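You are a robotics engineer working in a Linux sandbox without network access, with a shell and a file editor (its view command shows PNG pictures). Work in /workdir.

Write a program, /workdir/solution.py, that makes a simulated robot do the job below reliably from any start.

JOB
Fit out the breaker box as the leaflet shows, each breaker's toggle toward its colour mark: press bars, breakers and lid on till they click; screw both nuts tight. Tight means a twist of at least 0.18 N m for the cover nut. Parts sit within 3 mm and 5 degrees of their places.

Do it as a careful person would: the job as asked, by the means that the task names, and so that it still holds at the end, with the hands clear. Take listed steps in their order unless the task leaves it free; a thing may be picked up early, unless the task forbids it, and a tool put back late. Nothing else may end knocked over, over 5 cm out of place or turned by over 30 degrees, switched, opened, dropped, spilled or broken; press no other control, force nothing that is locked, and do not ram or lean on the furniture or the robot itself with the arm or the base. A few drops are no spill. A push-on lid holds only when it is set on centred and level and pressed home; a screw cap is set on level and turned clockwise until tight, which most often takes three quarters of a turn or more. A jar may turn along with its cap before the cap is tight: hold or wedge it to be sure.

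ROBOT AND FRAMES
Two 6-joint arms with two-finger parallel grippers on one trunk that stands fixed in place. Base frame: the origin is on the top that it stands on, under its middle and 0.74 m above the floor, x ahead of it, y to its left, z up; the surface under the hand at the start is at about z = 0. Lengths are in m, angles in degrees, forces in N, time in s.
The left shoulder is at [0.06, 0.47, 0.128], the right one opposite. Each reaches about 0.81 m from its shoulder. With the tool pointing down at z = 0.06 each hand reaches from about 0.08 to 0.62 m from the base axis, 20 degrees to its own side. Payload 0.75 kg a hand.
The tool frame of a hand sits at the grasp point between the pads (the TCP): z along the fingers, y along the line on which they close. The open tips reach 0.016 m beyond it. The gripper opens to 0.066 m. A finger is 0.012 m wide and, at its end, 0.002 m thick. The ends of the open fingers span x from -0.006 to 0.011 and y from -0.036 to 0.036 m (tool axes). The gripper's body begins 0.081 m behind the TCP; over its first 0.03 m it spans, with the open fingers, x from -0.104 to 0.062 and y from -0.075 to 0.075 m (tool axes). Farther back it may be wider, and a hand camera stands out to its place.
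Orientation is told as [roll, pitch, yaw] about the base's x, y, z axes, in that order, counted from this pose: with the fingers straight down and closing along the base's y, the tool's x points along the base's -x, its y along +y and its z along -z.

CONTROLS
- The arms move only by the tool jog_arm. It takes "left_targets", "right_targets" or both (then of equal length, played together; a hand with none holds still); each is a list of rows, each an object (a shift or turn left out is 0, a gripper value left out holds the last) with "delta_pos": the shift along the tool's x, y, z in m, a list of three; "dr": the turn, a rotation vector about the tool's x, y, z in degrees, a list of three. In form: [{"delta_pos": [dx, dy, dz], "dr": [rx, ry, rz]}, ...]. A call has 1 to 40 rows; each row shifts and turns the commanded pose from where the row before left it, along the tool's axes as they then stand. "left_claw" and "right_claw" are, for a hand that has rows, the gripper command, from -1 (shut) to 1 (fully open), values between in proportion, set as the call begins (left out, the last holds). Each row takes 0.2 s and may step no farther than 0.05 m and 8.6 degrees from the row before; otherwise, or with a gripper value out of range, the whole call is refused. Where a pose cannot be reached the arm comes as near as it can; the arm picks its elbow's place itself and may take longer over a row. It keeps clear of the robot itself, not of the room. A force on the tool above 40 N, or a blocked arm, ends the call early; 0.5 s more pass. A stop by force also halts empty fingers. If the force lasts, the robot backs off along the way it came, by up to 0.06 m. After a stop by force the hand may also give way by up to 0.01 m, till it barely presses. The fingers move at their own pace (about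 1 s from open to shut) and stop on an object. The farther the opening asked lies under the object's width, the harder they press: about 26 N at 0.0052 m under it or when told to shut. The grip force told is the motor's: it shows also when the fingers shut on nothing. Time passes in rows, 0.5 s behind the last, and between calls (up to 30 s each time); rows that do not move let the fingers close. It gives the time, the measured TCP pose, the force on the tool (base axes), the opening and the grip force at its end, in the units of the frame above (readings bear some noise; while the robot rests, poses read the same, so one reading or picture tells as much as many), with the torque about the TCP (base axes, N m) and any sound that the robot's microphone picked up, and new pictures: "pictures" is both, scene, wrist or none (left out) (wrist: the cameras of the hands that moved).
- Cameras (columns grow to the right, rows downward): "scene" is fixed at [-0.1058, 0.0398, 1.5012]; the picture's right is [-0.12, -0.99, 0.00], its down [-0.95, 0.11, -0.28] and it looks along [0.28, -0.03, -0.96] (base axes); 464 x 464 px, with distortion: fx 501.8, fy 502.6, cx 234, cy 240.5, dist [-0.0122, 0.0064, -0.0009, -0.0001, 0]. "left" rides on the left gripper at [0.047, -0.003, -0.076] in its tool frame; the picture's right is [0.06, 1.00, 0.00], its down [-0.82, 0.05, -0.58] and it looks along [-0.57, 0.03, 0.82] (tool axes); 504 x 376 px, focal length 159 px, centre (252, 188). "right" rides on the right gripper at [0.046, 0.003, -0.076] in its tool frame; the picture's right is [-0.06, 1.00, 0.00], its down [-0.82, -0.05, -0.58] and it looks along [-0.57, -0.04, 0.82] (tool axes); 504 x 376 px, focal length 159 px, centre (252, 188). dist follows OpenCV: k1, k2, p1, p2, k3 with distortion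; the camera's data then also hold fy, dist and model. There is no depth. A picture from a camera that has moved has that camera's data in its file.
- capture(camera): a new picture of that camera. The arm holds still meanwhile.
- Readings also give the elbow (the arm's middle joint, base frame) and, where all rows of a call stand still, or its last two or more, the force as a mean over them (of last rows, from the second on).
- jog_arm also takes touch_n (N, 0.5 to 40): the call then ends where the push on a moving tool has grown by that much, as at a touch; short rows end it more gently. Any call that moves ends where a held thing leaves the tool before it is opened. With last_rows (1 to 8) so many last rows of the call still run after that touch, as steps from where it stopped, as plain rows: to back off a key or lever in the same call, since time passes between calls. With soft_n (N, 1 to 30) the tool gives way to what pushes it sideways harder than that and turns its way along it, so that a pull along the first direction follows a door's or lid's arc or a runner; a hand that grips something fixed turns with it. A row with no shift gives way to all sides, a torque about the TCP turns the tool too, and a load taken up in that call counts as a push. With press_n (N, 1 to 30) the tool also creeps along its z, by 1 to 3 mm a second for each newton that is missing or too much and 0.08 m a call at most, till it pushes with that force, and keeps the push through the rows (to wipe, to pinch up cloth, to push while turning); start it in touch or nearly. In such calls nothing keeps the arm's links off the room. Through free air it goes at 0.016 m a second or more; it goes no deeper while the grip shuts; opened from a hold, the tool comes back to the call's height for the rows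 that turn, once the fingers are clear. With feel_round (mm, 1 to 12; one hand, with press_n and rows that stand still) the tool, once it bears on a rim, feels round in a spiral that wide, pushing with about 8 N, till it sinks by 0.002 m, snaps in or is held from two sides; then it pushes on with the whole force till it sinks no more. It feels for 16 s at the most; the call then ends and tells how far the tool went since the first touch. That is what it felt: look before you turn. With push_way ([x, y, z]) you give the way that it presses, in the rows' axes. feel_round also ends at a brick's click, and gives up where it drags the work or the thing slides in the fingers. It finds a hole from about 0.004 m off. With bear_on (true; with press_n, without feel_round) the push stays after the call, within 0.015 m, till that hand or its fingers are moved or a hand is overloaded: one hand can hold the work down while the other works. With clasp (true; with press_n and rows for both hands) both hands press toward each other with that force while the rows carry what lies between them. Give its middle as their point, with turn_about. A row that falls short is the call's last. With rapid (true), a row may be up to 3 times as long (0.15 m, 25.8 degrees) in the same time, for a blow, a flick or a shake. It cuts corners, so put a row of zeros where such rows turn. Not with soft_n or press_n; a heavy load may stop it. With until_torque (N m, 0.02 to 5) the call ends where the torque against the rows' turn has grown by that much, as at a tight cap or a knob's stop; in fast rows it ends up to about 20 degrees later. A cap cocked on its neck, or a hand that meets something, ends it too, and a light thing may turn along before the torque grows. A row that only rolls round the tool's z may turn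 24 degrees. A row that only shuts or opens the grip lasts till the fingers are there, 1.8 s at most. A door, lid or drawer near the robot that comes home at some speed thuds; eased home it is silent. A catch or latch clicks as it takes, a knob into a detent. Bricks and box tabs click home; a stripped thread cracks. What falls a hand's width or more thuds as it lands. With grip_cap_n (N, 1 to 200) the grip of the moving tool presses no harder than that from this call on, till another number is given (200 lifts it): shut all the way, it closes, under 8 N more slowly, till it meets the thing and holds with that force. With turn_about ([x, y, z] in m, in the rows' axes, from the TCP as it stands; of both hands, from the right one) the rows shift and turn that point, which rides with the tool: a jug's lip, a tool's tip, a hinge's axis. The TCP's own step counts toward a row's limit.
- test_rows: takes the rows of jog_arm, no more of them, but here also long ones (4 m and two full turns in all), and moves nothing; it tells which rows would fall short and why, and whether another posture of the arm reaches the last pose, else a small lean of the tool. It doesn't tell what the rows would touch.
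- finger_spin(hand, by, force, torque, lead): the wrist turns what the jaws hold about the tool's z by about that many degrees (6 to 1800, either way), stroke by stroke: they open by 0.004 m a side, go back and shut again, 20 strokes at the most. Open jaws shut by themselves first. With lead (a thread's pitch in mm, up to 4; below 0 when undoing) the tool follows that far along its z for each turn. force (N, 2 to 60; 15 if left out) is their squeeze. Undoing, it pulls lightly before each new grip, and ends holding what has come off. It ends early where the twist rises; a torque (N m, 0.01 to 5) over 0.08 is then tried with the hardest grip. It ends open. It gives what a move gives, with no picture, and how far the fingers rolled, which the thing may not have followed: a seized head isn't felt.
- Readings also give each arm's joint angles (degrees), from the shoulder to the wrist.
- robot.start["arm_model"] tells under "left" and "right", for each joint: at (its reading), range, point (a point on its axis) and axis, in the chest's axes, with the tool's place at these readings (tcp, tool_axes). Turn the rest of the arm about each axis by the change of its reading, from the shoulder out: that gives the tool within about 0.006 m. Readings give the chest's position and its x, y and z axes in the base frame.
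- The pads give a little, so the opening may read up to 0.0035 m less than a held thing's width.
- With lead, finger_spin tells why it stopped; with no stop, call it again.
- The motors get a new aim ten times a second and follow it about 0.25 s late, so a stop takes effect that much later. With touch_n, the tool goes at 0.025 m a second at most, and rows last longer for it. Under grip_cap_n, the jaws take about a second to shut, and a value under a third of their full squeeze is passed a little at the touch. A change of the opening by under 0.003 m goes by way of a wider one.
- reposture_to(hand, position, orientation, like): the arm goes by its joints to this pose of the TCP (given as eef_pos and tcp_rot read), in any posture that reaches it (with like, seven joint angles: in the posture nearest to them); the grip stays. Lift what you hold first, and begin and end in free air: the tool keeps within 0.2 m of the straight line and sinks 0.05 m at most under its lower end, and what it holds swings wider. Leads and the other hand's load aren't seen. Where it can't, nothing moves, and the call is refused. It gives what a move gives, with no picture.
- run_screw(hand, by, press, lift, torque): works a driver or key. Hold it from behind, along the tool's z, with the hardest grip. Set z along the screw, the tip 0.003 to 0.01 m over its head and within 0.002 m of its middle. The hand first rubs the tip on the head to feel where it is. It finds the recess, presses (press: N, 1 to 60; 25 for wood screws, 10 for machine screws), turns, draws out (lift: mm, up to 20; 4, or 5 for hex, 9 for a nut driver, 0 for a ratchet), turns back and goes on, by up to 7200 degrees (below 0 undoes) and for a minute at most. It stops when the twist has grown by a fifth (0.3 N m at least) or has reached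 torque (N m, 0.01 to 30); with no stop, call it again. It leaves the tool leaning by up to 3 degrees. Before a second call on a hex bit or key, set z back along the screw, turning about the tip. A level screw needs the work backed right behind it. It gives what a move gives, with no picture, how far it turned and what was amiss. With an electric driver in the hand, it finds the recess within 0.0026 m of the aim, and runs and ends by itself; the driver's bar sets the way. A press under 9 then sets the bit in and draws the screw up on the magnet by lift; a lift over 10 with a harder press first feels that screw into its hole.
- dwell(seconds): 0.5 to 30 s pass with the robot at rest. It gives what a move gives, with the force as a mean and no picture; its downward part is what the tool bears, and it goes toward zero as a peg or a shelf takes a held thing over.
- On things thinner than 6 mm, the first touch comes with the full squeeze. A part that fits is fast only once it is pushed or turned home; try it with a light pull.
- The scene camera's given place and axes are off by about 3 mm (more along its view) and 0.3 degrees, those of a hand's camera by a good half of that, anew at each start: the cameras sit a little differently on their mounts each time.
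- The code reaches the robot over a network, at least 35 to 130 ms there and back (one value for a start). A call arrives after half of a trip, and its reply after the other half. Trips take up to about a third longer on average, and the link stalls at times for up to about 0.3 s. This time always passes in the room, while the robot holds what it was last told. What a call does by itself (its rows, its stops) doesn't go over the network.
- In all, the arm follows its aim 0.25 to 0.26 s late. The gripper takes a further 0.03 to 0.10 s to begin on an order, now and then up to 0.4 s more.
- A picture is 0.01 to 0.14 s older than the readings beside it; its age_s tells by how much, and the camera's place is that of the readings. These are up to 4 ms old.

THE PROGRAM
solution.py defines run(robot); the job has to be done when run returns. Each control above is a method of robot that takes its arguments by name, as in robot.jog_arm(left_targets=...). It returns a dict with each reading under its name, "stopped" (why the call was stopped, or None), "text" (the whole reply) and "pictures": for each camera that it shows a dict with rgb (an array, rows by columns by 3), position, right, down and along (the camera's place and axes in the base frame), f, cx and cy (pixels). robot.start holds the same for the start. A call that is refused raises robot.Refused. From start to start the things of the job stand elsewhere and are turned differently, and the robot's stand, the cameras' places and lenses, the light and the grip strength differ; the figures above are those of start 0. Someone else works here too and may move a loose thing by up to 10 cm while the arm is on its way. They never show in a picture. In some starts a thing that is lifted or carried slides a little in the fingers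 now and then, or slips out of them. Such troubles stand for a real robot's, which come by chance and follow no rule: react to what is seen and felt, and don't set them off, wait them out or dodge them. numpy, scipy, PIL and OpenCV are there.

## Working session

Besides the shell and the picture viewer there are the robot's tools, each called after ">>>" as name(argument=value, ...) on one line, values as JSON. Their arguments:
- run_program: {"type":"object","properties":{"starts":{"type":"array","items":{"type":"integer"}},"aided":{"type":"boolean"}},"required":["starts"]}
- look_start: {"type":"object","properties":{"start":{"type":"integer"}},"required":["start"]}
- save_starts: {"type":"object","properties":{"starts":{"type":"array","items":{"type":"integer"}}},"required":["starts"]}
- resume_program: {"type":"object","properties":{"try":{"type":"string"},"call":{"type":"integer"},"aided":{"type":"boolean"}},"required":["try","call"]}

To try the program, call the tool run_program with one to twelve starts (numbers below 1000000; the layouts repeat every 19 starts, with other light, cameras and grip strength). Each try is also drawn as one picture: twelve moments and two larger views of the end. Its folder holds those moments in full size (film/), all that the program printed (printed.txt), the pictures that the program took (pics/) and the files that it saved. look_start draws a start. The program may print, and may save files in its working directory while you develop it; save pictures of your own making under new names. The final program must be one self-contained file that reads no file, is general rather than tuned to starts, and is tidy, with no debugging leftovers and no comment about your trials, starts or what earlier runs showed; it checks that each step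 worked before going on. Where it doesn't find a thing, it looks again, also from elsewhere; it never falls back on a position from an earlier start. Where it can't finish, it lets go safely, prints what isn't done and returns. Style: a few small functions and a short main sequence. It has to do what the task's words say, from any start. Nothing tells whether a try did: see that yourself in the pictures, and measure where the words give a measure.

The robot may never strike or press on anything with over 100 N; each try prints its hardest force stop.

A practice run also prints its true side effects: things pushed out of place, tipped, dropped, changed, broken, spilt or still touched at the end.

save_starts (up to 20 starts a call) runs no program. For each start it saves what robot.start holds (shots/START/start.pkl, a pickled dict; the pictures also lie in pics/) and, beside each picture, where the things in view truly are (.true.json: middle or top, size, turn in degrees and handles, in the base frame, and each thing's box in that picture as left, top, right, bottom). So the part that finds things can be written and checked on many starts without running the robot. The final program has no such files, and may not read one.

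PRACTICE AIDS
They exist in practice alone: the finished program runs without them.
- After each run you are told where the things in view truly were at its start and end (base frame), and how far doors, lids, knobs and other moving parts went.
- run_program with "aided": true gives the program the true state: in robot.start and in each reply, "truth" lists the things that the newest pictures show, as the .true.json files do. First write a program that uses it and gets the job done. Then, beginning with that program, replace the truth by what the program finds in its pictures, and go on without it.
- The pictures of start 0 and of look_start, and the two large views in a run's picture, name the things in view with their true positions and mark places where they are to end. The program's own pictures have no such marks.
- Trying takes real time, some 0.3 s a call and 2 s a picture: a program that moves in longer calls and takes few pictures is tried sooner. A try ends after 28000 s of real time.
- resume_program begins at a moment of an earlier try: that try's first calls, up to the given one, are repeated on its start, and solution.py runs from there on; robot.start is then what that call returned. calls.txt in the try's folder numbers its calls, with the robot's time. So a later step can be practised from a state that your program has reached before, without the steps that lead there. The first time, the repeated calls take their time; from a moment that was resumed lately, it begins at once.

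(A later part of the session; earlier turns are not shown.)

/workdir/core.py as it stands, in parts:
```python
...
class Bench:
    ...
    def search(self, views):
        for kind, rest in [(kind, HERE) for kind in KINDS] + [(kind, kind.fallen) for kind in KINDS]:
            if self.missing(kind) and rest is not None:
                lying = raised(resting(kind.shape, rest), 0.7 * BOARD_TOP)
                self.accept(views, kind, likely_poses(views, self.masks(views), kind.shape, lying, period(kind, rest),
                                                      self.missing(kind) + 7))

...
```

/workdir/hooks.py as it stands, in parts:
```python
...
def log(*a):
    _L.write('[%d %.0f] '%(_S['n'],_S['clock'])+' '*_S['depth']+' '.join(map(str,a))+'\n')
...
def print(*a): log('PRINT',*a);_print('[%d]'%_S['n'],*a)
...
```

```bash
cd /workdir; sed -n 1,400p runs/017_start0/log.txt | awk -F'[][ ]' '$2<=156' | cut -c1-210 | grep -v "^\[[0-9]* [0-9]*\]  *look pic" | awk -F'[][ ]' '$2>=68 || !/\. jog/'
```

```text
[0 0] > find_box 
[3 3] < find_box [260.2 -28.5   9. ] yaw 0.1 tilt 0.0 cpu 2.3
[3 3] > calibrate 
[5 10]  sight True 0.62 n1340 [-3.4 -2.5  0.1] [ 0.4 -0.7 -2.3]
[7 14]  sight True 0.64 n940 [ 0.  -0.6  0.3] [-0.1  0.   0.1]
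[9 21]  sight True 0.65 n999 [-0.9  0.5 -0.5] [0.  0.  0.1]
[11 25]  sight True 0.71 n1197 [-0.4 -0.3 -0.7] [ 0.2 -0.   0.1]
[11 25] < calibrate  cpu 0.7
[11 25] > calibrate 
[14 34]  sight True 0.58 n1227 [-4.9 -2.7 -0.6] [ 2.4  3.1 -0.8]
[16 38]  sight True 0.64 n928 [-2.  -1.  -0.5] [-0.2  0.1  0. ]
[18 45]  sight True 0.61 n1046 [0.3 0.2 0.4] [ 0.1 -0.1  0. ]
[20 49]  sight True 0.72 n1137 [ 1.2 -0.8  0.1] [-0.5 -0.1 -0.5]
[20 49] < calibrate  cpu 0.6
[20 49] > take_stock None
[68 120]  . jog l 11 {'left_claw': 1.0} [245.4 540.2 148.1] F [4. 0. 1.] Tz 0.04 gap 65.9
[69 120]  > search 
[69 120]  < search ['earth bar', 'nut'] cpu 55.5
[70 156]  . jog l 27 {'left_claw': 1.0} [284.2 -64.1 141.5] F [-6. 16. -4.] Tz -0.03 gap 65.9
[72 158]  . jog l 9 {'left_claw': 1.0} [458.1 -61.8 141.2] F [-9. 11. -3.] Tz 0.03 gap 65.9
[74 160]  . jog l 7 {'left_claw': 1.0} [455.7  45.6 146.2] F [ 11. -13.   2.] Tz 0.02 gap 65.9
[76 163]  . jog l 9 {'left_claw': 1.0} [284.   46.5 150.8] F [  6. -11.   1.] Tz 0.01 gap 65.9
[78 165]  . jog l 7 {'left_claw': 1.0} [283.  154.8 150.1] F [ 5. -7.  2.] Tz 0.0 gap 65.9
[80 168]  . jog l 9 {'left_claw': 1.0} [453.  153.9 148.5] F [-10.   8.  -4.] Tz 0.04 gap 65.9
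[82 170]  . jog l 7 {'left_claw': 1.0} [456.1 265.2 149. ] F [ 9. -5.  2.] Tz -0.02 gap 65.9
[84 172]  . jog l 9 {'left_claw': 1.0} [284.5 264.1 149.6] F [ 6. -4.  1.] Tz 0.0 gap 65.9
[86 175]  . jog l 7 {'left_claw': 1.0} [281.6 376.2 150.1] F [ 6. -3.  1.] Tz 0.01 gap 65.9
[88 177]  . jog l 9 {'left_claw': 1.0} [451.1 375.7 148.7] F [-8.  1. -3.] Tz 0.03 gap 65.9
[90 179]  . jog l 7 {'left_claw': 1.0} [455.1 485.2 150.9] F [9. 0. 2.] Tz 0.02 gap 65.9
[92 182]  . jog l 9 {'left_claw': 1.0} [283.8 487.4 149.1] F [6. 0. 0.] Tz -0.01 gap 65.9
[94 186]  . jog l 16  [292.5 441.3 172.4] F [-5.  2. -4.] Tz -0.01 gap 65.9
[95 191]  . jog r 20 {'right_claw': 1.0} [286.4  14.  145.4] F [ -6. -13.  -6.] Tz -0.01 gap 65.9
[97 193]  . jog r 9 {'right_claw': 1.0} [454.3  21.5 146. ] F [-11. -13.  -4.] Tz -0.02 gap 65.9
[99 195]  . jog r 7 {'right_claw': 1.0} [457.  -92.7 141.7] F [13. 13.  2.] Tz -0.01 gap 65.9
[101 198]  . jog r 9 {'right_claw': 1.0} [290.  -98.3 152. ] F [ 6. 10.  2.] Tz -0.03 gap 65.9
[103 200]  . jog r 7 {'right_claw': 1.0} [ 289.2 -207.6  152.2] F [5. 5. 2.] Tz -0.01 gap 65.9
[105 203]  . jog r 9 {'right_claw': 1.0} [ 456.  -205.6  150. ] F [-9. -7. -4.] Tz 0.02 gap 65.9
[107 205]  . jog r 7 {'right_claw': 1.0} [ 459.5 -315.   151.6] F [ 4.  3. -1.] Tz -0.04 gap 65.9
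[109 208]  . jog r 9 {'right_claw': 1.0} [ 289.8 -320.5  153.4] F [6. 4. 2.] Tz 0.03 gap 65.9
[111 210]  . jog r 7 {'right_claw': 1.0} [ 287.1 -431.6  153.8] F [7. 2. 1.] Tz -0.01 gap 65.9
[113 212]  . jog r 9 {'right_claw': 1.0} [ 456.5 -428.   154.6] F [-8. -1. -3.] Tz 0.02 gap 65.9
[115 214]  . jog r 7 {'right_claw': 1.0} [ 456.6 -537.4  152.1] F [-8.  1. -4.] Tz -0.02 gap 65.9
[117 217]  . jog r 9 {'right_claw': 1.0} [ 283.7 -542.1  150.4] F [ 7. -1.  1.] Tz 0.02 gap 65.9
[118 217]  > search 
[118 217]  < search [] cpu 5.8
[118 217] < take_stock missing []
      cover [336.9 356.9   9.1] yaw 79.8 tilt 0.2 | true-est [ 4.   3.1 -0.4] yaw 80 tilt 0
      comb [453.8 -29.    9.8] yaw -0.0 tilt 2.9 | true-est [5.6 4.  1.7] yaw 0 tilt 0
      yellow breaker [ 244.4 -303.3    9.5] yaw 0.0 tilt 0.3 | true-est [ 5.5  3.2 -0.1] yaw 0 tilt 0
      yellow breaker [ 245.1 -243.7    9.6] yaw -0.2 tilt 0.4 | true-est [ 5.   3.4 -0.2] yaw 0 tilt 0
      yellow breaker [ 388.8 -364.2    9.7] yaw 0.1 tilt 0.3 | true-est [ 6.2  4.  -0.3] yaw 0 tilt 0
      red breaker [ 244.1 -363.4    9.4] yaw 0.0 tilt 0.2 | true-est [ 5.9  3.3 -0.1] yaw 0 tilt 0
      red breaker [ 388.6 -304.1    9.1] yaw -0.2 tilt 0.6 | true-est [6.4 3.8 0.3] yaw 0 tilt 0
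      blue breaker [ 243.4 -423.6    9.5] yaw 0.1 tilt 0.4 | true-est [ 6.4  3.4 -0.1] yaw 0 tilt 0
      blue breaker [ 389.7 -243.     8.8] yaw 0.2 tilt 0.5 | true-est [5.  3.1 0.5] yaw 0 tilt 0
      main block [ 452.5 -465.7    7.1] yaw 79.0 tilt 8.0 | true-est [ 7.3  3.7 -0.4] yaw 79 tilt 8
      lid [381.2 182.6   6.1] yaw 80.9 tilt 1.2 | true-est [3.  3.4 3.6] yaw 81 tilt 0
      neutral bar [399.1  52.    7.5] yaw 107.6 tilt 2.3 | true-est [5.6 4.6 1.8] yaw 108 tilt 0
      nut [ 479.8 -228.5    6. ] yaw 0.5 tilt 1.8 | true-est [4.9 3.3 4. ] yaw 24 tilt 0
      earth bar [414.9 -43.7   5.8] yaw 153.2 tilt 3.4 | true-est [ 1.1 -4.   3.4] yaw -27 tilt 0
      nut [543.    5.6   6.2] yaw 0.6 tilt 0.9 | true-est [ -58.  -230.5    3.8] yaw 24 tilt 0 cpu 68.7
[118 217] ==== STEP 0 earth bar cpu 72
[118 217] < plan earth bar right cost 2.8 lean 10 w 12 final True from [414.9 -43.7   5.8] yaw -26.8 tilt 3.4 to [192.1  21.4  13. ] yaw 0.1 tilt 0.0 cpu 0.5
[118 217] > pick_up 
[119 236]  . jog r 24 {'right_claw': -0.2727272727272727} [421.2 -34.5  79.1] F [1. 3. 3.] Tz -0.05 gap 23.8
[120 236]  refit earth bar 0.31 (0.31) [1.4 2.1 3.4] [ 3.4 -0.4  0.2] | true-est [-0.2 -5.4  0. ] yaw -27 tilt 0
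[120 236]  refit comb 0.62 (0.62) [ 2.3  0.7 -0. ] [ 0.3 -2.9  0.2] | true-est [3.9 3.4 1.7] yaw 0 tilt 0
[121 237]  . jog r 1  [421.1 -33.7  70.7] F [ 9. 12.  1.] Tz -0.02 gap 23.8
[122 238]  . jog r 2  [422.1 -32.9  58. ] F [2. 2. 3.] Tz -0.03 gap 23.8
[122 238]  < settle True [-0.  -0.  -0.5] [ 0.  -0.1 -0.1] cpu 0.0
[123 238]  refit earth bar 0.29 (0.29) [-0.2  0.1  0. ] [ 0.1  0.  -0.2] | true-est [-0.  -5.5 -0. ] yaw -27 tilt 0
[124 240]  . jog r 4  [422.1 -33.7  39.8] F [2. 3. 3.] Tz -0.03 gap 23.8
[125 240]  . jog r 2  [423.  -32.   37.4] F [-1. -2.  2.] Tz 0.02 gap 23.8
[126 242]  . jog r 3 {'grip_cap_n': 200, 'right_claw': -1.0} [422.8 -31.4  36.7] F [-3. -4.  2.] Tz -0.01 gap 10.9
[127 244]  . jog r 8  [421.6 -33.3  80.9] F [-1. -2. -5.] Tz -0.03 gap 10.9
[128 244]  < check_hold d1.5 0.23 n188 [-0.8 -0.3 -0.2] [-0.   0.4  0.1] | true-est [ 0.2 -4.9  0.8] yaw -27 tilt 1 cpu 0.0
[128 244] < pick_up True cpu 0.4
[128 244] > insert 
[129 248]  . jog r 15  [196.6  31.2  77.9] F [1. 3. 3.] Tz -0.02 gap 10.9
[129 248]  > take_aim 
[130 248]   sight True 0.59 n717 [-0.9 -1.1 -0.3] [-0.1 -0.  -0. ]
[130 248]   < check_hold d0.1 0.31 n188 [-0.   0.2  0. ] [ 0.  -0.   0.2] | true-est [ 4.7 -7.2 -2.1] yaw 0 tilt 1 cpu 0.0
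[130 248]   < check_hold d3.0 0.32 n186 [-0.5  0.2  0.9] [ 0.  -0.5  0.1] | true-est [ 4.7 -7.2 -2.1] yaw 0 tilt 1 cpu 0.0
[131 249]   . jog r 1  [197.   32.   73.7] F [0. 2. 2.] Tz 0.02 gap 10.9
[131 249]  < settle True [-0.4  0.5  1.7] [ 0.3 -0.4 -0.1] cpu 0.0
[132 251]  . jog r 4  [198.2  31.1  50.2] F [-0. -0.  1.] Tz 0.01 gap 10.9
[132 251]  > take_aim 
[133 251]   sight True 0.52 n689 [ 0.   0.1 -0.3] [ 0. -0.  0.]
[133 251]   < check_hold d0.1 0.23 n193 [0.  0.3 0. ] [ 0.  -0.   0.2] | true-est [ 4.5 -7.  -2.4] yaw 0 tilt 0 cpu 0.0
[133 251]   < check_hold d3.0 0.24 n197 [ 0.4  0.3 -0.6] [-0.  -1.1  0.2] | true-est [ 4.5 -7.  -2.4] yaw 0 tilt 0 cpu 0.0
[134 252]  . jog r 1  [197.4  30.6  47.7] F [-2. -8.  1.] Tz 0.0 gap 10.9
[135 252]   . jog r 1  [196.1  31.8  47.9] F [-2. -9.  0.] Tz 0.03 gap 10.9
[136 253]   . jog r 1  [196.1  32.   47.9] F [-2. -6. -0.] Tz 0.03 gap 10.9
[137 254]   . jog r 1  [197.2  31.6  48. ] F [1. 1. 0.] Tz 0.04 gap 10.9
[137 254]  < settle True [ 0.3  0.1 -0. ] [-0.  0.  0.] cpu 0.0
[138 256]   . jog r 6  [197.1  33.   44.6] F [1. 3. 7.] Tz -0.01 gap 10.9
[139 257]   . jog r 3  [196.3  31.9  42.9] F [ 1.  5. 12.] Tz -0.01 gap 10.9
[140 259]   . jog r 4  [196.4  31.9  43.1] F [-1. -6.  4.] Tz 0.03 gap 10.9
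[141 260]   . jog r 3  [196.5  33.4  42.8] F [-2. -3.  8.] Tz -0.03 gap 10.9
[141 260]  < sink h 2.3 off [-0.1  2.1  2.3] [ 0.6 -0.2 -0.2] cpu 0.0
[142 261]  . jog r 4  [196.7  33.9  42.5] F [ 0.  1. 15.] Tz 0.01 gap 10.9
[142 261]  > let_go 
[143 262]   . jog r 1  [196.8  33.9  42.5] F [1. 3. 9.] Tz 0.04 gap 10.9
[144 264]   . jog r 3 {'grip_cap_n': 200, 'right_claw': -0.48484848484848486} [196.3  33.   40.9] F [0. 2. 1.] Tz 0.01 gap 16.9
[145 265]   . jog r 5  [197.   32.   79.2] F [-1. -1. -4.] Tz -0.01 gap 16.9
[145 265] < insert False cpu 0.4
[145 265] > press earth bar
[146 267]  . jog r 6 {'right_claw': 0.0} [197.5  35.3  86. ] F [0. 3. 2.] Tz -0.02 gap 32.9
[147 267]  sight True 0.54 n1038 [-0.1  0.1 -0.2] [0. 0. 0.]
[148 269]  . jog r 3 {'right_claw': -1.0} [198.1  32.5  74. ] F [1. 2. 4.] Tz 0.0 gap 0.0
[149 269]   . jog r 1  [198.2  33.3  70.7] F [-2. -5.  1.] Tz 0.0 gap 0.0
[149 269]  < settle True [ 0.3 -0.8  1.4] [-0.  -0.1  0.1] cpu 0.0
[150 271]  . jog r 5  [196.8  34.8  56.8] F [ 1.  2. 12.] Tz -0.01 gap 0.0
[151 272]  . jog r 4  [196.6  35.1  56.7] F [-2. -5. 13.] Tz 0.02 gap 0.0
[152 274]  . jog r 4  [196.4  35.1  56.6] F [-0.  0. 20.] Tz -0.06 gap 0.0
[153 275]  . jog r 4  [196.3  35.1  56.5] F [ 0.  2. 27.] Tz -0.03 gap 0.0
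[154 276]  . jog r 2  [196.6  35.1  56.7] F [-0. -2.  8.] Tz 0.01 gap 0.0
[155 278]  . jog r 5  [196.8  33.8  82.4] F [-1. -1. -4.] Tz -0.01 gap 0.0
[155 278]  !! press the earth bar does not click home
[155 278] PRINT Mishap: the earth bar does not click home.
[155 278] > get_clear 
[156 279]  . jog r 3 {'grip_cap_n': 200, 'right_claw': -0.8181818181818181} [196.9  34.6  85.8] F [-0. -1. -3.] Tz -0.04 gap 6.0
      cover [336.9 356.9   9.1] yaw 79.8 tilt 0.2 | true-est [ 4.   3.1 -0.4] yaw 80 tilt 0
      comb [456.1 -28.3   9.8] yaw 0.2 tilt 0.0 | true-est [3.9 3.4 1.7] yaw 0 tilt 0
      yellow breaker [ 244.4 -303.3    9.5] yaw 0.0 tilt 0.3 | true-est [ 5.5  3.2 -0.1] yaw 0 tilt 0
      yellow breaker [ 245.1 -243.7    9.6] yaw -0.2 tilt 0.4 | true-est [ 5.   3.4 -0.2] yaw 0 tilt 0
      yellow breaker [ 388.8 -364.2    9.7] yaw 0.1 tilt 0.3 | true-est [ 6.2  4.  -0.3] yaw 0 tilt 0
      red breaker [ 244.1 -363.4    9.4] yaw 0.0 tilt 0.2 | true-est [ 5.9  3.3 -0.1] yaw 0 tilt 0
      red breaker [ 388.6 -304.1    9.1] yaw -0.2 tilt 0.6 | true-est [6.4 3.8 0.3] yaw 0 tilt 0
      blue breaker [ 243.4 -423.6    9.5] yaw 0.1 tilt 0.4 | true-est [ 6.4  3.4 -0.1] yaw 0 tilt 0
      blue breaker [ 389.7 -243.     8.8] yaw 0.2 tilt 0.5 | true-est [5.  3.1 0.5] yaw 0 tilt 0
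      main block [ 452.5 -465.7    7.1] yaw 79.0 tilt 8.0 | true-est [ 7.3  3.7 -0.4] yaw 79 tilt 8
      lid [381.2 182.6   6.1] yaw 80.9 tilt 1.2 | true-est [3.  3.4 3.6] yaw 81 tilt 0
      neutral bar [399.1  52.    7.5] yaw 107.6 tilt 2.3 | true-est [5.6 4.6 1.8] yaw 108 tilt 0
      nut [ 479.8 -228.5    6. ] yaw 0.5 tilt 1.8 | true-est [4.9 3.3 4. ] yaw 24 tilt 0
      nut [543.    5.6   6.2] yaw 0.6 tilt 0.9 | true-est [ -58.  -230.5    3.8] yaw 24 tilt 0
      earth bar [190.9  19.2  12.2] yaw -2.5 tilt 1.4 | true-est [ 6.4 -0.2  4.1] yaw 0 tilt 7 cpu 0.3
      cover [336.9 356.9   9.1] yaw 79.8 tilt 0.2 | true-est [ 4.   3.1 -0.4] yaw 80 tilt 0
      comb [456.1 -28.3   9.8] yaw 0.2 tilt 0.0 | true-est [3.9 3.4 1.7] yaw 0 tilt 0
      yellow breaker [ 244.4 -303.3    9.5] yaw 0.0 tilt 0.3 | true-est [ 5.5  3.2 -0.1] yaw 0 tilt 0
      yellow breaker [ 245.1 -243.7    9.6] yaw -0.2 tilt 0.4 | true-est [ 5.   3.4 -0.2] yaw 0 tilt 0
      yellow breaker [ 388.8 -364.2    9.7] yaw 0.1 tilt 0.3 | true-est [ 6.2  4.  -0.3] yaw 0 tilt 0
      red breaker [ 244.1 -363.4    9.4] yaw 0.0 tilt 0.2 | true-est [ 5.9  3.3 -0.1] yaw 0 tilt 0
      red breaker [ 388.6 -304.1    9.1] yaw -0.2 tilt 0.6 | true-est [6.4 3.8 0.3] yaw 0 tilt 0
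      blue breaker [ 243.4 -423.6    9.5] yaw 0.1 tilt 0.4 | true-est [ 6.4  3.4 -0.1] yaw 0 tilt 0
      blue breaker [ 389.7 -243.     8.8] yaw 0.2 tilt 0.5 | true-est [5.  3.1 0.5] yaw 0 tilt 0
      main block [ 452.5 -465.7    7.1] yaw 79.0 tilt 8.0 | true-est [ 7.3  3.7 -0.4] yaw 79 tilt 8
      neutral bar [399.1  52.    7.5] yaw 107.6 tilt 2.3 | true-est [5.6 4.6 1.8] yaw 108 tilt 0
      nut [ 479.8 -228.5    6. ] yaw 0.5 tilt 1.8 | true-est [4.9 3.3 4. ] yaw 24 tilt 0
      nut [543.    5.6   6.2] yaw 0.6 tilt 0.9 | true-est [ -58.  -230.5    3.8] yaw 24 tilt 0
      earth bar [190.9  19.2  12.2] yaw -2.5 tilt 1.4 | true-est [ 6.4 -0.2  4.1] yaw 0 tilt 7
      lid [379.9 182.8   9.1] yaw 80.9 tilt 0.4 | true-est [4.  3.3 0.6] yaw 81 tilt 0 cpu 0.4
      cover [336.9 356.9   9.1] yaw 79.8 tilt 0.2 | true-est [ 4.   3.1 -0.4] yaw 80 tilt 0
      comb [456.1 -28.3   9.8] yaw 0.2 tilt 0.0 | true-est [3.9 3.4 1.7] yaw 0 tilt 0
      yellow breaker [ 244.4 -303.3    9.5] yaw 0.0 tilt 0.3 | true-est [ 5.5  3.2 -0.1] yaw 0 tilt 0
      yellow breaker [ 245.1 -243.7    9.6] yaw -0.2 tilt 0.4 | true-est [ 5.   3.4 -0.2] yaw 0 tilt 0
      yellow breaker [ 388.8 -364.2    9.7] yaw 0.1 tilt 0.3 | true-est [ 6.2  4.  -0.3] yaw 0 tilt 0
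      red breaker [ 244.1 -363.4    9.4] yaw 0.0 tilt 0.2 | true-est [ 5.9  3.3 -0.1] yaw 0 tilt 0
      red breaker [ 388.6 -304.1    9.1] yaw -0.2 tilt 0.6 | true-est [6.4 3.8 0.3] yaw 0 tilt 0
      blue breaker [ 243.4 -423.6    9.5] yaw 0.1 tilt 0.4 | true-est [ 6.4  3.4 -0.1] yaw 0 tilt 0
      blue breaker [ 389.7 -243.     8.8] yaw 0.2 tilt 0.5 | true-est [5.  3.1 0.5] yaw 0 tilt 0
      main block [ 452.5 -465.7    7.1] yaw 79.0 tilt 8.0 | true-est [ 7.3  3.7 -0.4] yaw 79 tilt 8
      neutral bar [399.1  52.    7.5] yaw 107.6 tilt 2.3 | true-est [5.6 4.6 1.8] yaw 108 tilt 0
      nut [ 479.8 -228.5    6. ] yaw 0.5 tilt 1.8 | true-est [4.9 3.3 4. ] yaw 24 tilt 0
      nut [543.    5.6   6.2] yaw 0.6 tilt 0.9 | true-est [ -58.  -230.5    3.8] yaw 24 tilt 0
      earth bar [190.9  19.2  12.2] yaw -2.5 tilt 1.4 | true-est [ 6.4 -0.2  4.1] yaw 0 tilt 7
      lid [379.9 182.8   9.1] yaw 80.9 tilt 0.4 | true-est [4.  3.3 0.6] yaw 81 tilt 0 cpu 0.1
      cover [336.9 356.9   9.1] yaw 79.8 tilt 0.2 | true-est [ 4.   3.1 -0.4] yaw 80 tilt 0
      comb [456.1 -28.3   9.8] yaw 0.2 tilt 0.0 | true-est [3.9 3.4 1.7] yaw 0 tilt 0
      yellow breaker [ 244.4 -303.3    9.5] yaw 0.0 tilt 0.3 | true-est [ 5.5  3.2 -0.1] yaw 0 tilt 0
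      yellow breaker [ 245.1 -243.7    9.6] yaw -0.2 tilt 0.4 | true-est [ 5.   3.4 -0.2] yaw 0 tilt 0
      yellow breaker [ 388.8 -364.2    9.7] yaw 0.1 tilt 0.3 | true-est [ 6.2  4.  -0.3] yaw 0 tilt 0
      red breaker [ 244.1 -363.4    9.4] yaw 0.0 tilt 0.2 | true-est [ 5.9  3.3 -0.1] yaw 0 tilt 0
      red breaker [ 388.6 -304.1    9.1] yaw -0.2 tilt 0.6 | true-est [6.4 3.8 0.3] yaw 0 tilt 0
      blue breaker [ 243.4 -423.6    9.5] yaw 0.1 tilt 0.4 | true-est [ 6.4  3.4 -0.1] yaw 0 tilt 0
      blue breaker [ 389.7 -243.     8.8] yaw 0.2 tilt 0.5 | true-est [5.  3.1 0.5] yaw 0 tilt 0
      main block [ 452.5 -465.7    7.1] yaw 79.0 tilt 8.0 | true-est [ 7.3  3.7 -0.4] yaw 79 tilt 8
      neutral bar [399.1  52.    7.5] yaw 107.6 tilt 2.3 | true-est [5.6 4.6 1.8] yaw 108 tilt 0
      nut [ 479.8 -228.5    6. ] yaw 0.5 tilt 1.8 | true-est [4.9 3.3 4. ] yaw 24 tilt 0
      nut [543.    5.6   6.2] yaw 0.6 tilt 0.9 | true-est [ -58.  -230.5    3.8] yaw 24 tilt 0
      earth bar [190.9  19.2  12.2] yaw -2.5 tilt 1.4 | true-est [ 6.4 -0.2  4.1] yaw 0 tilt 7
      lid [379.9 182.8   9.1] yaw 80.9 tilt 0.4 | true-est [4.  3.3 0.6] yaw 81 tilt 0 cpu 0.1
      cover [336.9 356.9   9.1] yaw 79.8 tilt 0.2 | true-est [ 4.   3.1 -0.4] yaw 80 tilt 0
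      comb [456.1 -28.3   9.8] yaw 0.2 tilt 0.0 | true-est [3.9 3.4 1.7] yaw 0 tilt 0
      yellow breaker [ 244.4 -303.3    9.5] yaw 0.0 tilt 0.3 | true-est [ 5.5  3.2 -0.1] yaw 0 tilt 0
      yellow breaker [ 245.1 -243.7    9.6] yaw -0.2 tilt 0.4 | true-est [ 5.   3.4 -0.2] yaw 0 tilt 0
      yellow breaker [ 388.8 -364.2    9.7] yaw 0.1 tilt 0.3 | true-est [ 6.2  4.  -0.3] yaw 0 tilt 0
      red breaker [ 244.1 -363.4    9.4] yaw 0.0 tilt 0.2 | true-est [ 5.9  3.3 -0.1] yaw 0 tilt 0
      red breaker [ 388.6 -304.1    9.1] yaw -0.2 tilt 0.6 | true-est [6.4 3.8 0.3] yaw 0 tilt 0
      blue breaker [ 243.4 -423.6    9.5] yaw 0.1 tilt 0.4 | true-est [ 6.4  3.4 -0.1] yaw 0 tilt 0
      blue breaker [ 389.7 -243.     8.8] yaw 0.2 tilt 0.5 | true-est [5.  3.1 0.5] yaw 0 tilt 0
      main block [ 452.5 -465.7    7.1] yaw 79.0 tilt 8.0 | true-est [ 7.3  3.7 -0.4] yaw 79 tilt 8
      neutral bar [399.1  52.    7.5] yaw 107.6 tilt 2.3 | true-est [5.6 4.6 1.8] yaw 108 tilt 0
      nut [ 479.8 -228.5    6. ] yaw 0.5 tilt 1.8 | true-est [4.9 3.3 4. ] yaw 24 tilt 0
      nut [543.    5.6   6.2] yaw 0.6 tilt 0.9 | true-est [ -58.  -230.5    3.8] yaw 24 tilt 0
      earth bar [190.9  19.2  12.2] yaw -2.5 tilt 1.4 | true-est [ 6.4 -0.2  4.1] yaw 0 tilt 7
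      lid [379.9 182.8   9.1] yaw 80.9 tilt 0.4 | true-est [4.  3.3 0.6] yaw 81 tilt 0 cpu 0.1
```

```bash
cd /workdir; cat > lg.py <<'EOF'
import sys,re
run,a,b=sys.argv[1],int(sys.argv[2]),int(sys.argv[3]);keep=sys.argv[4] if len(sys.argv)>4 else '';drop=sys.argv[5] if len(sys.argv)>5 else '$^'
n=0
for l in open(f'runs/{run}/log.txt'):
    m=re.match(r'\[(\d+) ',l)
    if m: n=int(m.group(1))
    if a<=n<=b and re.search(keep,l) and not re.search(drop,l):
        l=re.sub(r' cpu 0\.\d','',l.rstrip());l=re.sub(r"'grip_cap_n'",'cap',l);l=re.sub(r"'(left|right)_claw': (-?\d\.\d\d?)\d*",r'claw \2',l);l=re.sub(r' +',' ',l).replace('[ ','[').replace(' ]',']').replace('. jog ','').replace('. ',' ').replace('.]',']')
        print(l[:200])
EOF
python3 lg.py 017_start1 0 900 'STEP|PRINT|plan|sink|insert|press|look_at_seat|twist|HEARD|STOPPED|search|take_stock' '^\[\d+ \d+\] +> '
```

```text
[69 118] < search [] cpu 41.9
[69 118] < take_stock missing []
[69 118] ==== STEP 0 earth bar cpu 46
[69 118] < plan earth bar right cost 2.5 lean 0 w 12 final True from [449.3 -109.1 6.2] yaw -44.5 tilt 2.9 to [244.2 -29.3 13] yaw -0.2 tilt 0.0
[93 179] < sink h 1.4 off [0.1 0.1 1.4] [0.3 -0.1 0.2]
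[94 180] r 4 [242.8 -13.9 39.6] F [0 -1 14] Tz -0.05 gap 10.7 HEARD snap
[97 184] < insert True
[97 184] ==== STEP 1 neutral bar cpu 48
[97 184] < plan neutral bar left cost 7.3 lean 30 w 12 final True from [480.5 -33.6 8.1] yaw -168.3 tilt 3.3 to [243.8 -129.3 13] yaw 179.8 tilt 0.0
[121 216] l 6 [243.7 -122.7 38.2] F [-1 7 5] Tz -0.08 gap 10.7 HEARD snap
[121 216] < sink h 0.0 off [-0.5 0.3 0.9] [0.2 0 -0.2]
[124 220] < insert True
[124 220] ==== STEP 2 main block cpu 49
[124 220] < plan main block right cost 0.2 lean 5 w 45 final True from [321 -625.1 -1.2] yaw 137.5 tilt 1.2 to [312.2 -15.8 16.4] yaw -0.2 tilt 0.0
[146 258] r 6 [311.4 -2.3 84.4] F [2 1 8] Tz 0.02 gap 44.4 HEARD snap
[146 258] < sink h 0.0 off [-0.2 0.5 -0.1] [0.3 0.1 0.1]
[149 262] < insert True
[149 262] ==== STEP 3 blue breaker cpu 50
[149 262] < plan blue breaker right cost 1.3 lean 10 w 45 final True from [288.7 -473.9 7.3] yaw 0.2 tilt 0.8 to [312.1 -43.1 16.4] yaw -0.2 tilt 0.0
[173 295] < sink h 1.1 off [0.1 1.5 1.1] [-0.1 0.3 -0.1]
[174 296] r 4 [312.1 -40.4 84.6] F [-1 -4 12] Tz -0.09 gap 44.0 HEARD pop, snap
[177 300] < insert False
[192 322] r 4 [318.8 -0.8 104.2] F [-1 -1 10] Tz -0.02 gap 0.0 HEARD snap
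[194 325] ==== STEP 4 red breaker cpu 52
[194 325] < plan red breaker right cost 1.2 lean 10 w 45 final True from [293.2 -415.6 7.5] yaw -0.3 tilt 0.4 to [312 -61.3 16.4] yaw -0.2 tilt 0.0
[217 357] < sink h 0.6 off [-0.3 0.6 0.6] [0.1 -0.3 -0]
[218 358] r 4 [311.9 -59.3 83.5] F [2 2 19] Tz 0.11 gap 44.0 HEARD snap
[221 362] < insert True
[221 362] ==== STEP 5 yellow breaker cpu 53
[221 362] < plan yellow breaker right cost 1.2 lean 10 w 45 final True from [436.1 -417.3 7.4] yaw -0.5 tilt 0.7 to [312 -79.5 16.4] yaw -0.2 tilt 0.0
[241 389] < sink h 0.9 off [0 1.6 0.9] [0.3 -0.5 0.1]
[242 390] r 4 [311.9 -77.4 83.5] F [2 1 20] Tz 0.12 gap 44.0 HEARD snap
[245 394] < insert True
[245 394] ==== STEP 6 yellow breaker cpu 55
[245 394] < plan yellow breaker right cost 1.1 lean 10 w 45 final True from [293.6 -355.2 7.7] yaw -0.2 tilt 0.3 to [311.9 -97.7 16.4] yaw -0.2 tilt 0.0
[268 422] < sink h 1.2 off [-0.2 0.8 1.2] [0.2 -0 0.1]
[269 423] r 4 [312.3 -95.6 82.7] F [4 4 12] Tz 0.17 gap 44.0 HEARD snap
[270 424] r 1 [312.2 -96.1 82.7] F [2 0 1] Tz -0.05 gap 44.0 HEARD pop
[272 427] < insert False
[278 438] r 4 [320.6 -89.8 105.3] F [2 3 6] Tz 0.09 gap 0.0 HEARD snap
[289 451] ==== STEP 7 blue breaker cpu 57
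[289 451] < plan blue breaker right cost 1.1 lean 10 w 45 final True from [439.5 -297.5 8.1] yaw 179.8 tilt 0.7 to [311.8 -115.9 16.4] yaw -0.2 tilt 0.0
[291 454] < plan blue breaker right cost 1.1 lean 10 w 45 final True from [441 -295.5 7.1] yaw -0.3 tilt 0.2 to [311.8 -115.9 16.4] yaw -0.2 tilt 0.0
[311 483] < sink h 0.8 off [0.2 1.7 0.8] [0.6 0.1 -0.1]
[312 484] r 4 [312.5 -114 81.9] F [2 -1 21] Tz 0.13 gap 44.0 HEARD snap
[315 488] < insert True
[315 488] ==== STEP 8 red breaker cpu 59
[315 488] < plan red breaker right cost 1.1 lean 10 w 45 final True from [440.5 -356.4 6.9] yaw -0.1 tilt 0.0 to [311.8 -134.1 16.4] yaw -0.2 tilt 0.0
[332 510] r 1 [315.5 -130.5 93] F [-3 -4 -4] Tz 0.02 gap 44.0 HEARD pop, pop, pop
[333 511] r 1 [314.8 -131.4 90.4] F [4 4 -2] Tz 0.01 gap 44.0 HEARD pop
[337 515] r 3 [312.3 -133.9 82.8] F [2 5 7] Tz 0.12 gap 44.0 HEARD snap
[337 515] < sink h 0.0 off [-0.4 0.6 0.2] [0.5 -0.2 -0.1]
[339 518] r 3 {cap: 200, claw 0.51} [312.4 -133.8 83] F [-1 -2 -2] Tz -0.02 gap 50.3 HEARD pop
[340 519] < insert False
[346 531] r 4 [320.3 -125.2 104.8] F [1 -0 8] Tz 0.1 gap 0.0 HEARD snap
[353 539] r 4 [322 -108.4 105.1] F [-1 1 8] Tz 0.1 gap 0.0 HEARD snap
[355 541] ==== STEP 9 yellow breaker cpu 62
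[355 541] < plan yellow breaker right cost 1.1 lean 10 w 45 final True from [294.9 -295.4 7.4] yaw -0.2 tilt 0.2 to [311.7 -152.3 16.4] yaw -0.2 tilt 0.0
[377 570] r 6 [312.1 -151.7 97.9] F [0 0 3] Tz 0.03 gap 44.0 HEARD pop
[379 573] < sink h 0.5 off [0 0.3 0.5] [0.1 0 0.1]
[380 575] r 4 [313.1 -151.5 82] F [2 1 22] Tz 0.13 gap 44.0 HEARD snap
[383 579] < insert False
[398 601] r 5 [322.6 -126.7 104.9] F [0 0 7] Tz 0.07 gap 0.0 HEARD snap
[400 604] r 5 [323.7 -127.5 129.1] F [0 0 -5] Tz -0.1 gap 0.0 HEARD pop
[400 604] !! press the red breaker does not click home
[400 604] PRINT Mishap: the red breaker does not click home.
[427 644] < search []
[427 644] < take_stock missing []
[435 654] l 4 [318.2 -126.7 98.6] F [8 -13 7] Tz -0.03 gap 0.0 HEARD snap
[436 655] l 1 [318.1 -126.6 98.5] F [-1 0 1] Tz 0.06 gap 0.0 HEARD pop
[437 656] !! press the red breaker does not click home
[437 656] PRINT Mishap: the red breaker does not click home.
[460 687] < search []
[460 687] < take_stock missing []
[467 696] r 4 [321.4 -126.2 104.6] F [1 -0 9] Tz 0.08 gap 0.0 HEARD snap
[469 698] ==== STEP 10 comb cpu 65
[469 698] < plan comb right cost 7.0 lean 20 w 6 final True from [507.2 -80.6 8.7] yaw 179.5 tilt 0.1 to [352 -79.7 50] yaw 179.8 tilt 0.0 cpu 1.3
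[494 730] < sink h -0.6 off [0.5 0.9 -0.6] [0.1 -0.1 0.3]
[496 732] r 3 {cap: 200, claw -0.66} [355.3 -79.3 80.3] F [-2 -2 4] Tz -0.02 gap 10.7 HEARD snap
[497 734] < insert True
[501 738] < look_at_seat 0.43 [0.9 1.2 0.5] [0.3 -0.1 0.1] | true-est [3 5.7 1.5] yaw 0 tilt 0
[501 738] ==== STEP 11 cover cpu 69
[501 738] < plan cover left cost 2.5 lean 25 w 52 final True from [300.5 322 8.2] yaw 116.8 tilt 0.1 to [312 -79.5 22.5] yaw -0.2 tilt 0.0
[524 787] < sink h 1.3 off [-0.8 0.2 1.3] [-0.2 0.1 0]
[527 791] < insert False cpu 1.9
[529 792] < look_at_seat 0.89 [-0.3 0.7 -0.5] [0 0 0.1] | true-est [2 5.5 0.2] yaw 0 tilt 0
[529 792] ==== STEP 12 nut cpu 72
[529 792] < plan nut right cost 6.2 lean 15 w 25 final True from [466 -255.9 6.7] yaw -29.9 tilt 0.0 to [312.4 45.5 86.6] yaw -30.2 tilt 0.0 cpu 2.4
[551 825] < sink h -0.7 off [0.5 1.4 -0.7] [0.8 -0 0]
[554 829] < insert False
[557 838] < look_at_seat 0.51 [0.8 1.9 -3.7] [-0.9 -0.3 0.1] | true-est [1.6 3.5 0.4] yaw -144 tilt 0
[565 852] < twist False
[571 864] < twist False
[577 876] < twist False
[583 888] < twist False
[588 899] < twist False
[593 909] < twist False
[599 921] < twist False
[603 931] < twist False
[605 936] l 13 {'until_torque': 0.2} [311.4 55.1 102.6] F [1 -1 -0] Tz 0.0 gap 0.0 STOPPED stopped in row 8 (left hand): the held thing left the tool; the commanded pose is now the measured one
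[607 939] < twist False
[610 943] !! twist the fingers miss the nut
[610 943] PRINT Mishap: the fingers miss the nut.
[626 970] < search [] cpu 3.6
[626 970] < take_stock missing []
[633 990] !! look_at_seat the nut does not sit in its place
[633 990] PRINT Mishap: the nut does not sit in its place.
[651 1012] < search [] cpu 1.7
[651 1012] < take_stock missing []
[651 1012] < plan nut left cost 19.4 lean 5 w 25 final True from [523.6 134.9 6.3] yaw 140.6 tilt 2.6 to [312.4 45.5 86.6] yaw -60.2 tilt 0.0 cpu 3.1
[675 1048] < sink h -2.3 off [0.4 -1.2 -2.3] [0 -0 -0.1]
[678 1052] < insert False cpu 1.5
[682 1058] < look_at_seat 0.59 [2.8 0.1 -7] [-0.4 0.2 -0.1] | true-est [0.6 0.5 -5.6] yaw -49 tilt 0
[688 1069] l 13 {'until_torque': 0.2} [338.7 68.4 99.4] F [-0 0 0] Tz -0.07 gap 11.1 STOPPED stopped in row 7 (left hand): the held thing left the tool; the commanded pose is now the measured one
[690 1072] < twist False
[694 1078] l 13 {'until_torque': 0.2} [354.3 69.8 105.1] F [2 -7 0] Tz -0.16 gap 23.7 STOPPED stopped in row 3 (left hand): the torque grew by the amount asked; the commanded pose is now the measured 
[696 1080] < twist True
[698 1083] l 31 {'until_torque': 0.3} [356.2 74.9 104.3] F [4 -3 4] Tz -0.15 gap 22.9 STOPPED stopped in row 4 (left hand): the torque grew by the amount asked; the commanded pose is now the measured 
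[700 1085] < twist True
[703 1088] < look_at_seat 0.54 [1.1 1.3 -6.7] [-0.2 -0.3 0.1] | true-est [1.6 -7.5 -5.6] yaw -50 tilt 0
[703 1088] ==== STEP 13 nut cpu 91
[703 1088] < plan nut left cost 12.9 lean 5 w 25 final False from [488.6 127.2 6.4] yaw 0.6 tilt 0.0 to [252.8 140.7 9] yaw 119.8 tilt 0.0 cpu 2.7
[705 1095] PRINT Mishap: the nut is not where it was.
[723 1121] < search [] cpu 4.9
[723 1121] < take_stock missing []
[723 1121] < plan nut right cost 4.0 lean 40 w 25 final True from [562.5 -48.5 5.6] yaw -90.7 tilt 2.7 to [311.5 -204.5 86.6] yaw -60.2 tilt 0.0
[726 1136] PRINT Mishap: the nut is not where it was.
[739 1158] < search ['nut'] cpu 4.9
[788 1226] < search [] cpu 7.6
[788 1226] < take_stock missing []
[788 1226] < plan nut right cost 10.3 lean 90 w 25 final False from [428.5 -167.5 18.7] yaw -93.8 tilt 88.8 to [335.4 -391.8 21.4] yaw 149.8 tilt 90.0 cpu 5.7
[790 1245] PRINT Mishap: the nut is not where it was.
[815 1281] < search [] cpu 5.7
[815 1281] < take_stock missing []
[815 1281] < plan nut right cost 10.1 lean 90 w 25 final False from [424.6 -168.3 19] yaw -94.5 tilt 89.9 to [335.4 -391.8 21.4] yaw 149.8 tilt 90.0 cpu 5.7
[818 1301] PRINT Mishap: the nut is not where it was.
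[837 1334] < search []
[837 1334] < take_stock missing []
[837 1334] < plan nut right cost 10.1 lean 90 w 25 final False from [425.2 -168.7 19] yaw -94.4 tilt 89.9 to [335.4 -391.8 21.4] yaw 149.8 tilt 90.0 cpu 6.6
[840 1349] PRINT Mishap: the nut is not where it was.
[865 1387] < search [] cpu 6.6
[865 1387] < take_stock missing []
[865 1387] < plan nut left cost 15.1 lean 90 w 25 final False from [435.4 66.4 20.8] yaw 85.3 tilt 87.8 to [320.9 245 21.4] yaw -60.2 tilt 90.0 cpu 6.4
[867 1405] PRINT Mishap: the nut is not where it was.
[867 1405] PRINT Stopped: the nut could not be fitted Not done: nut, lid.
```

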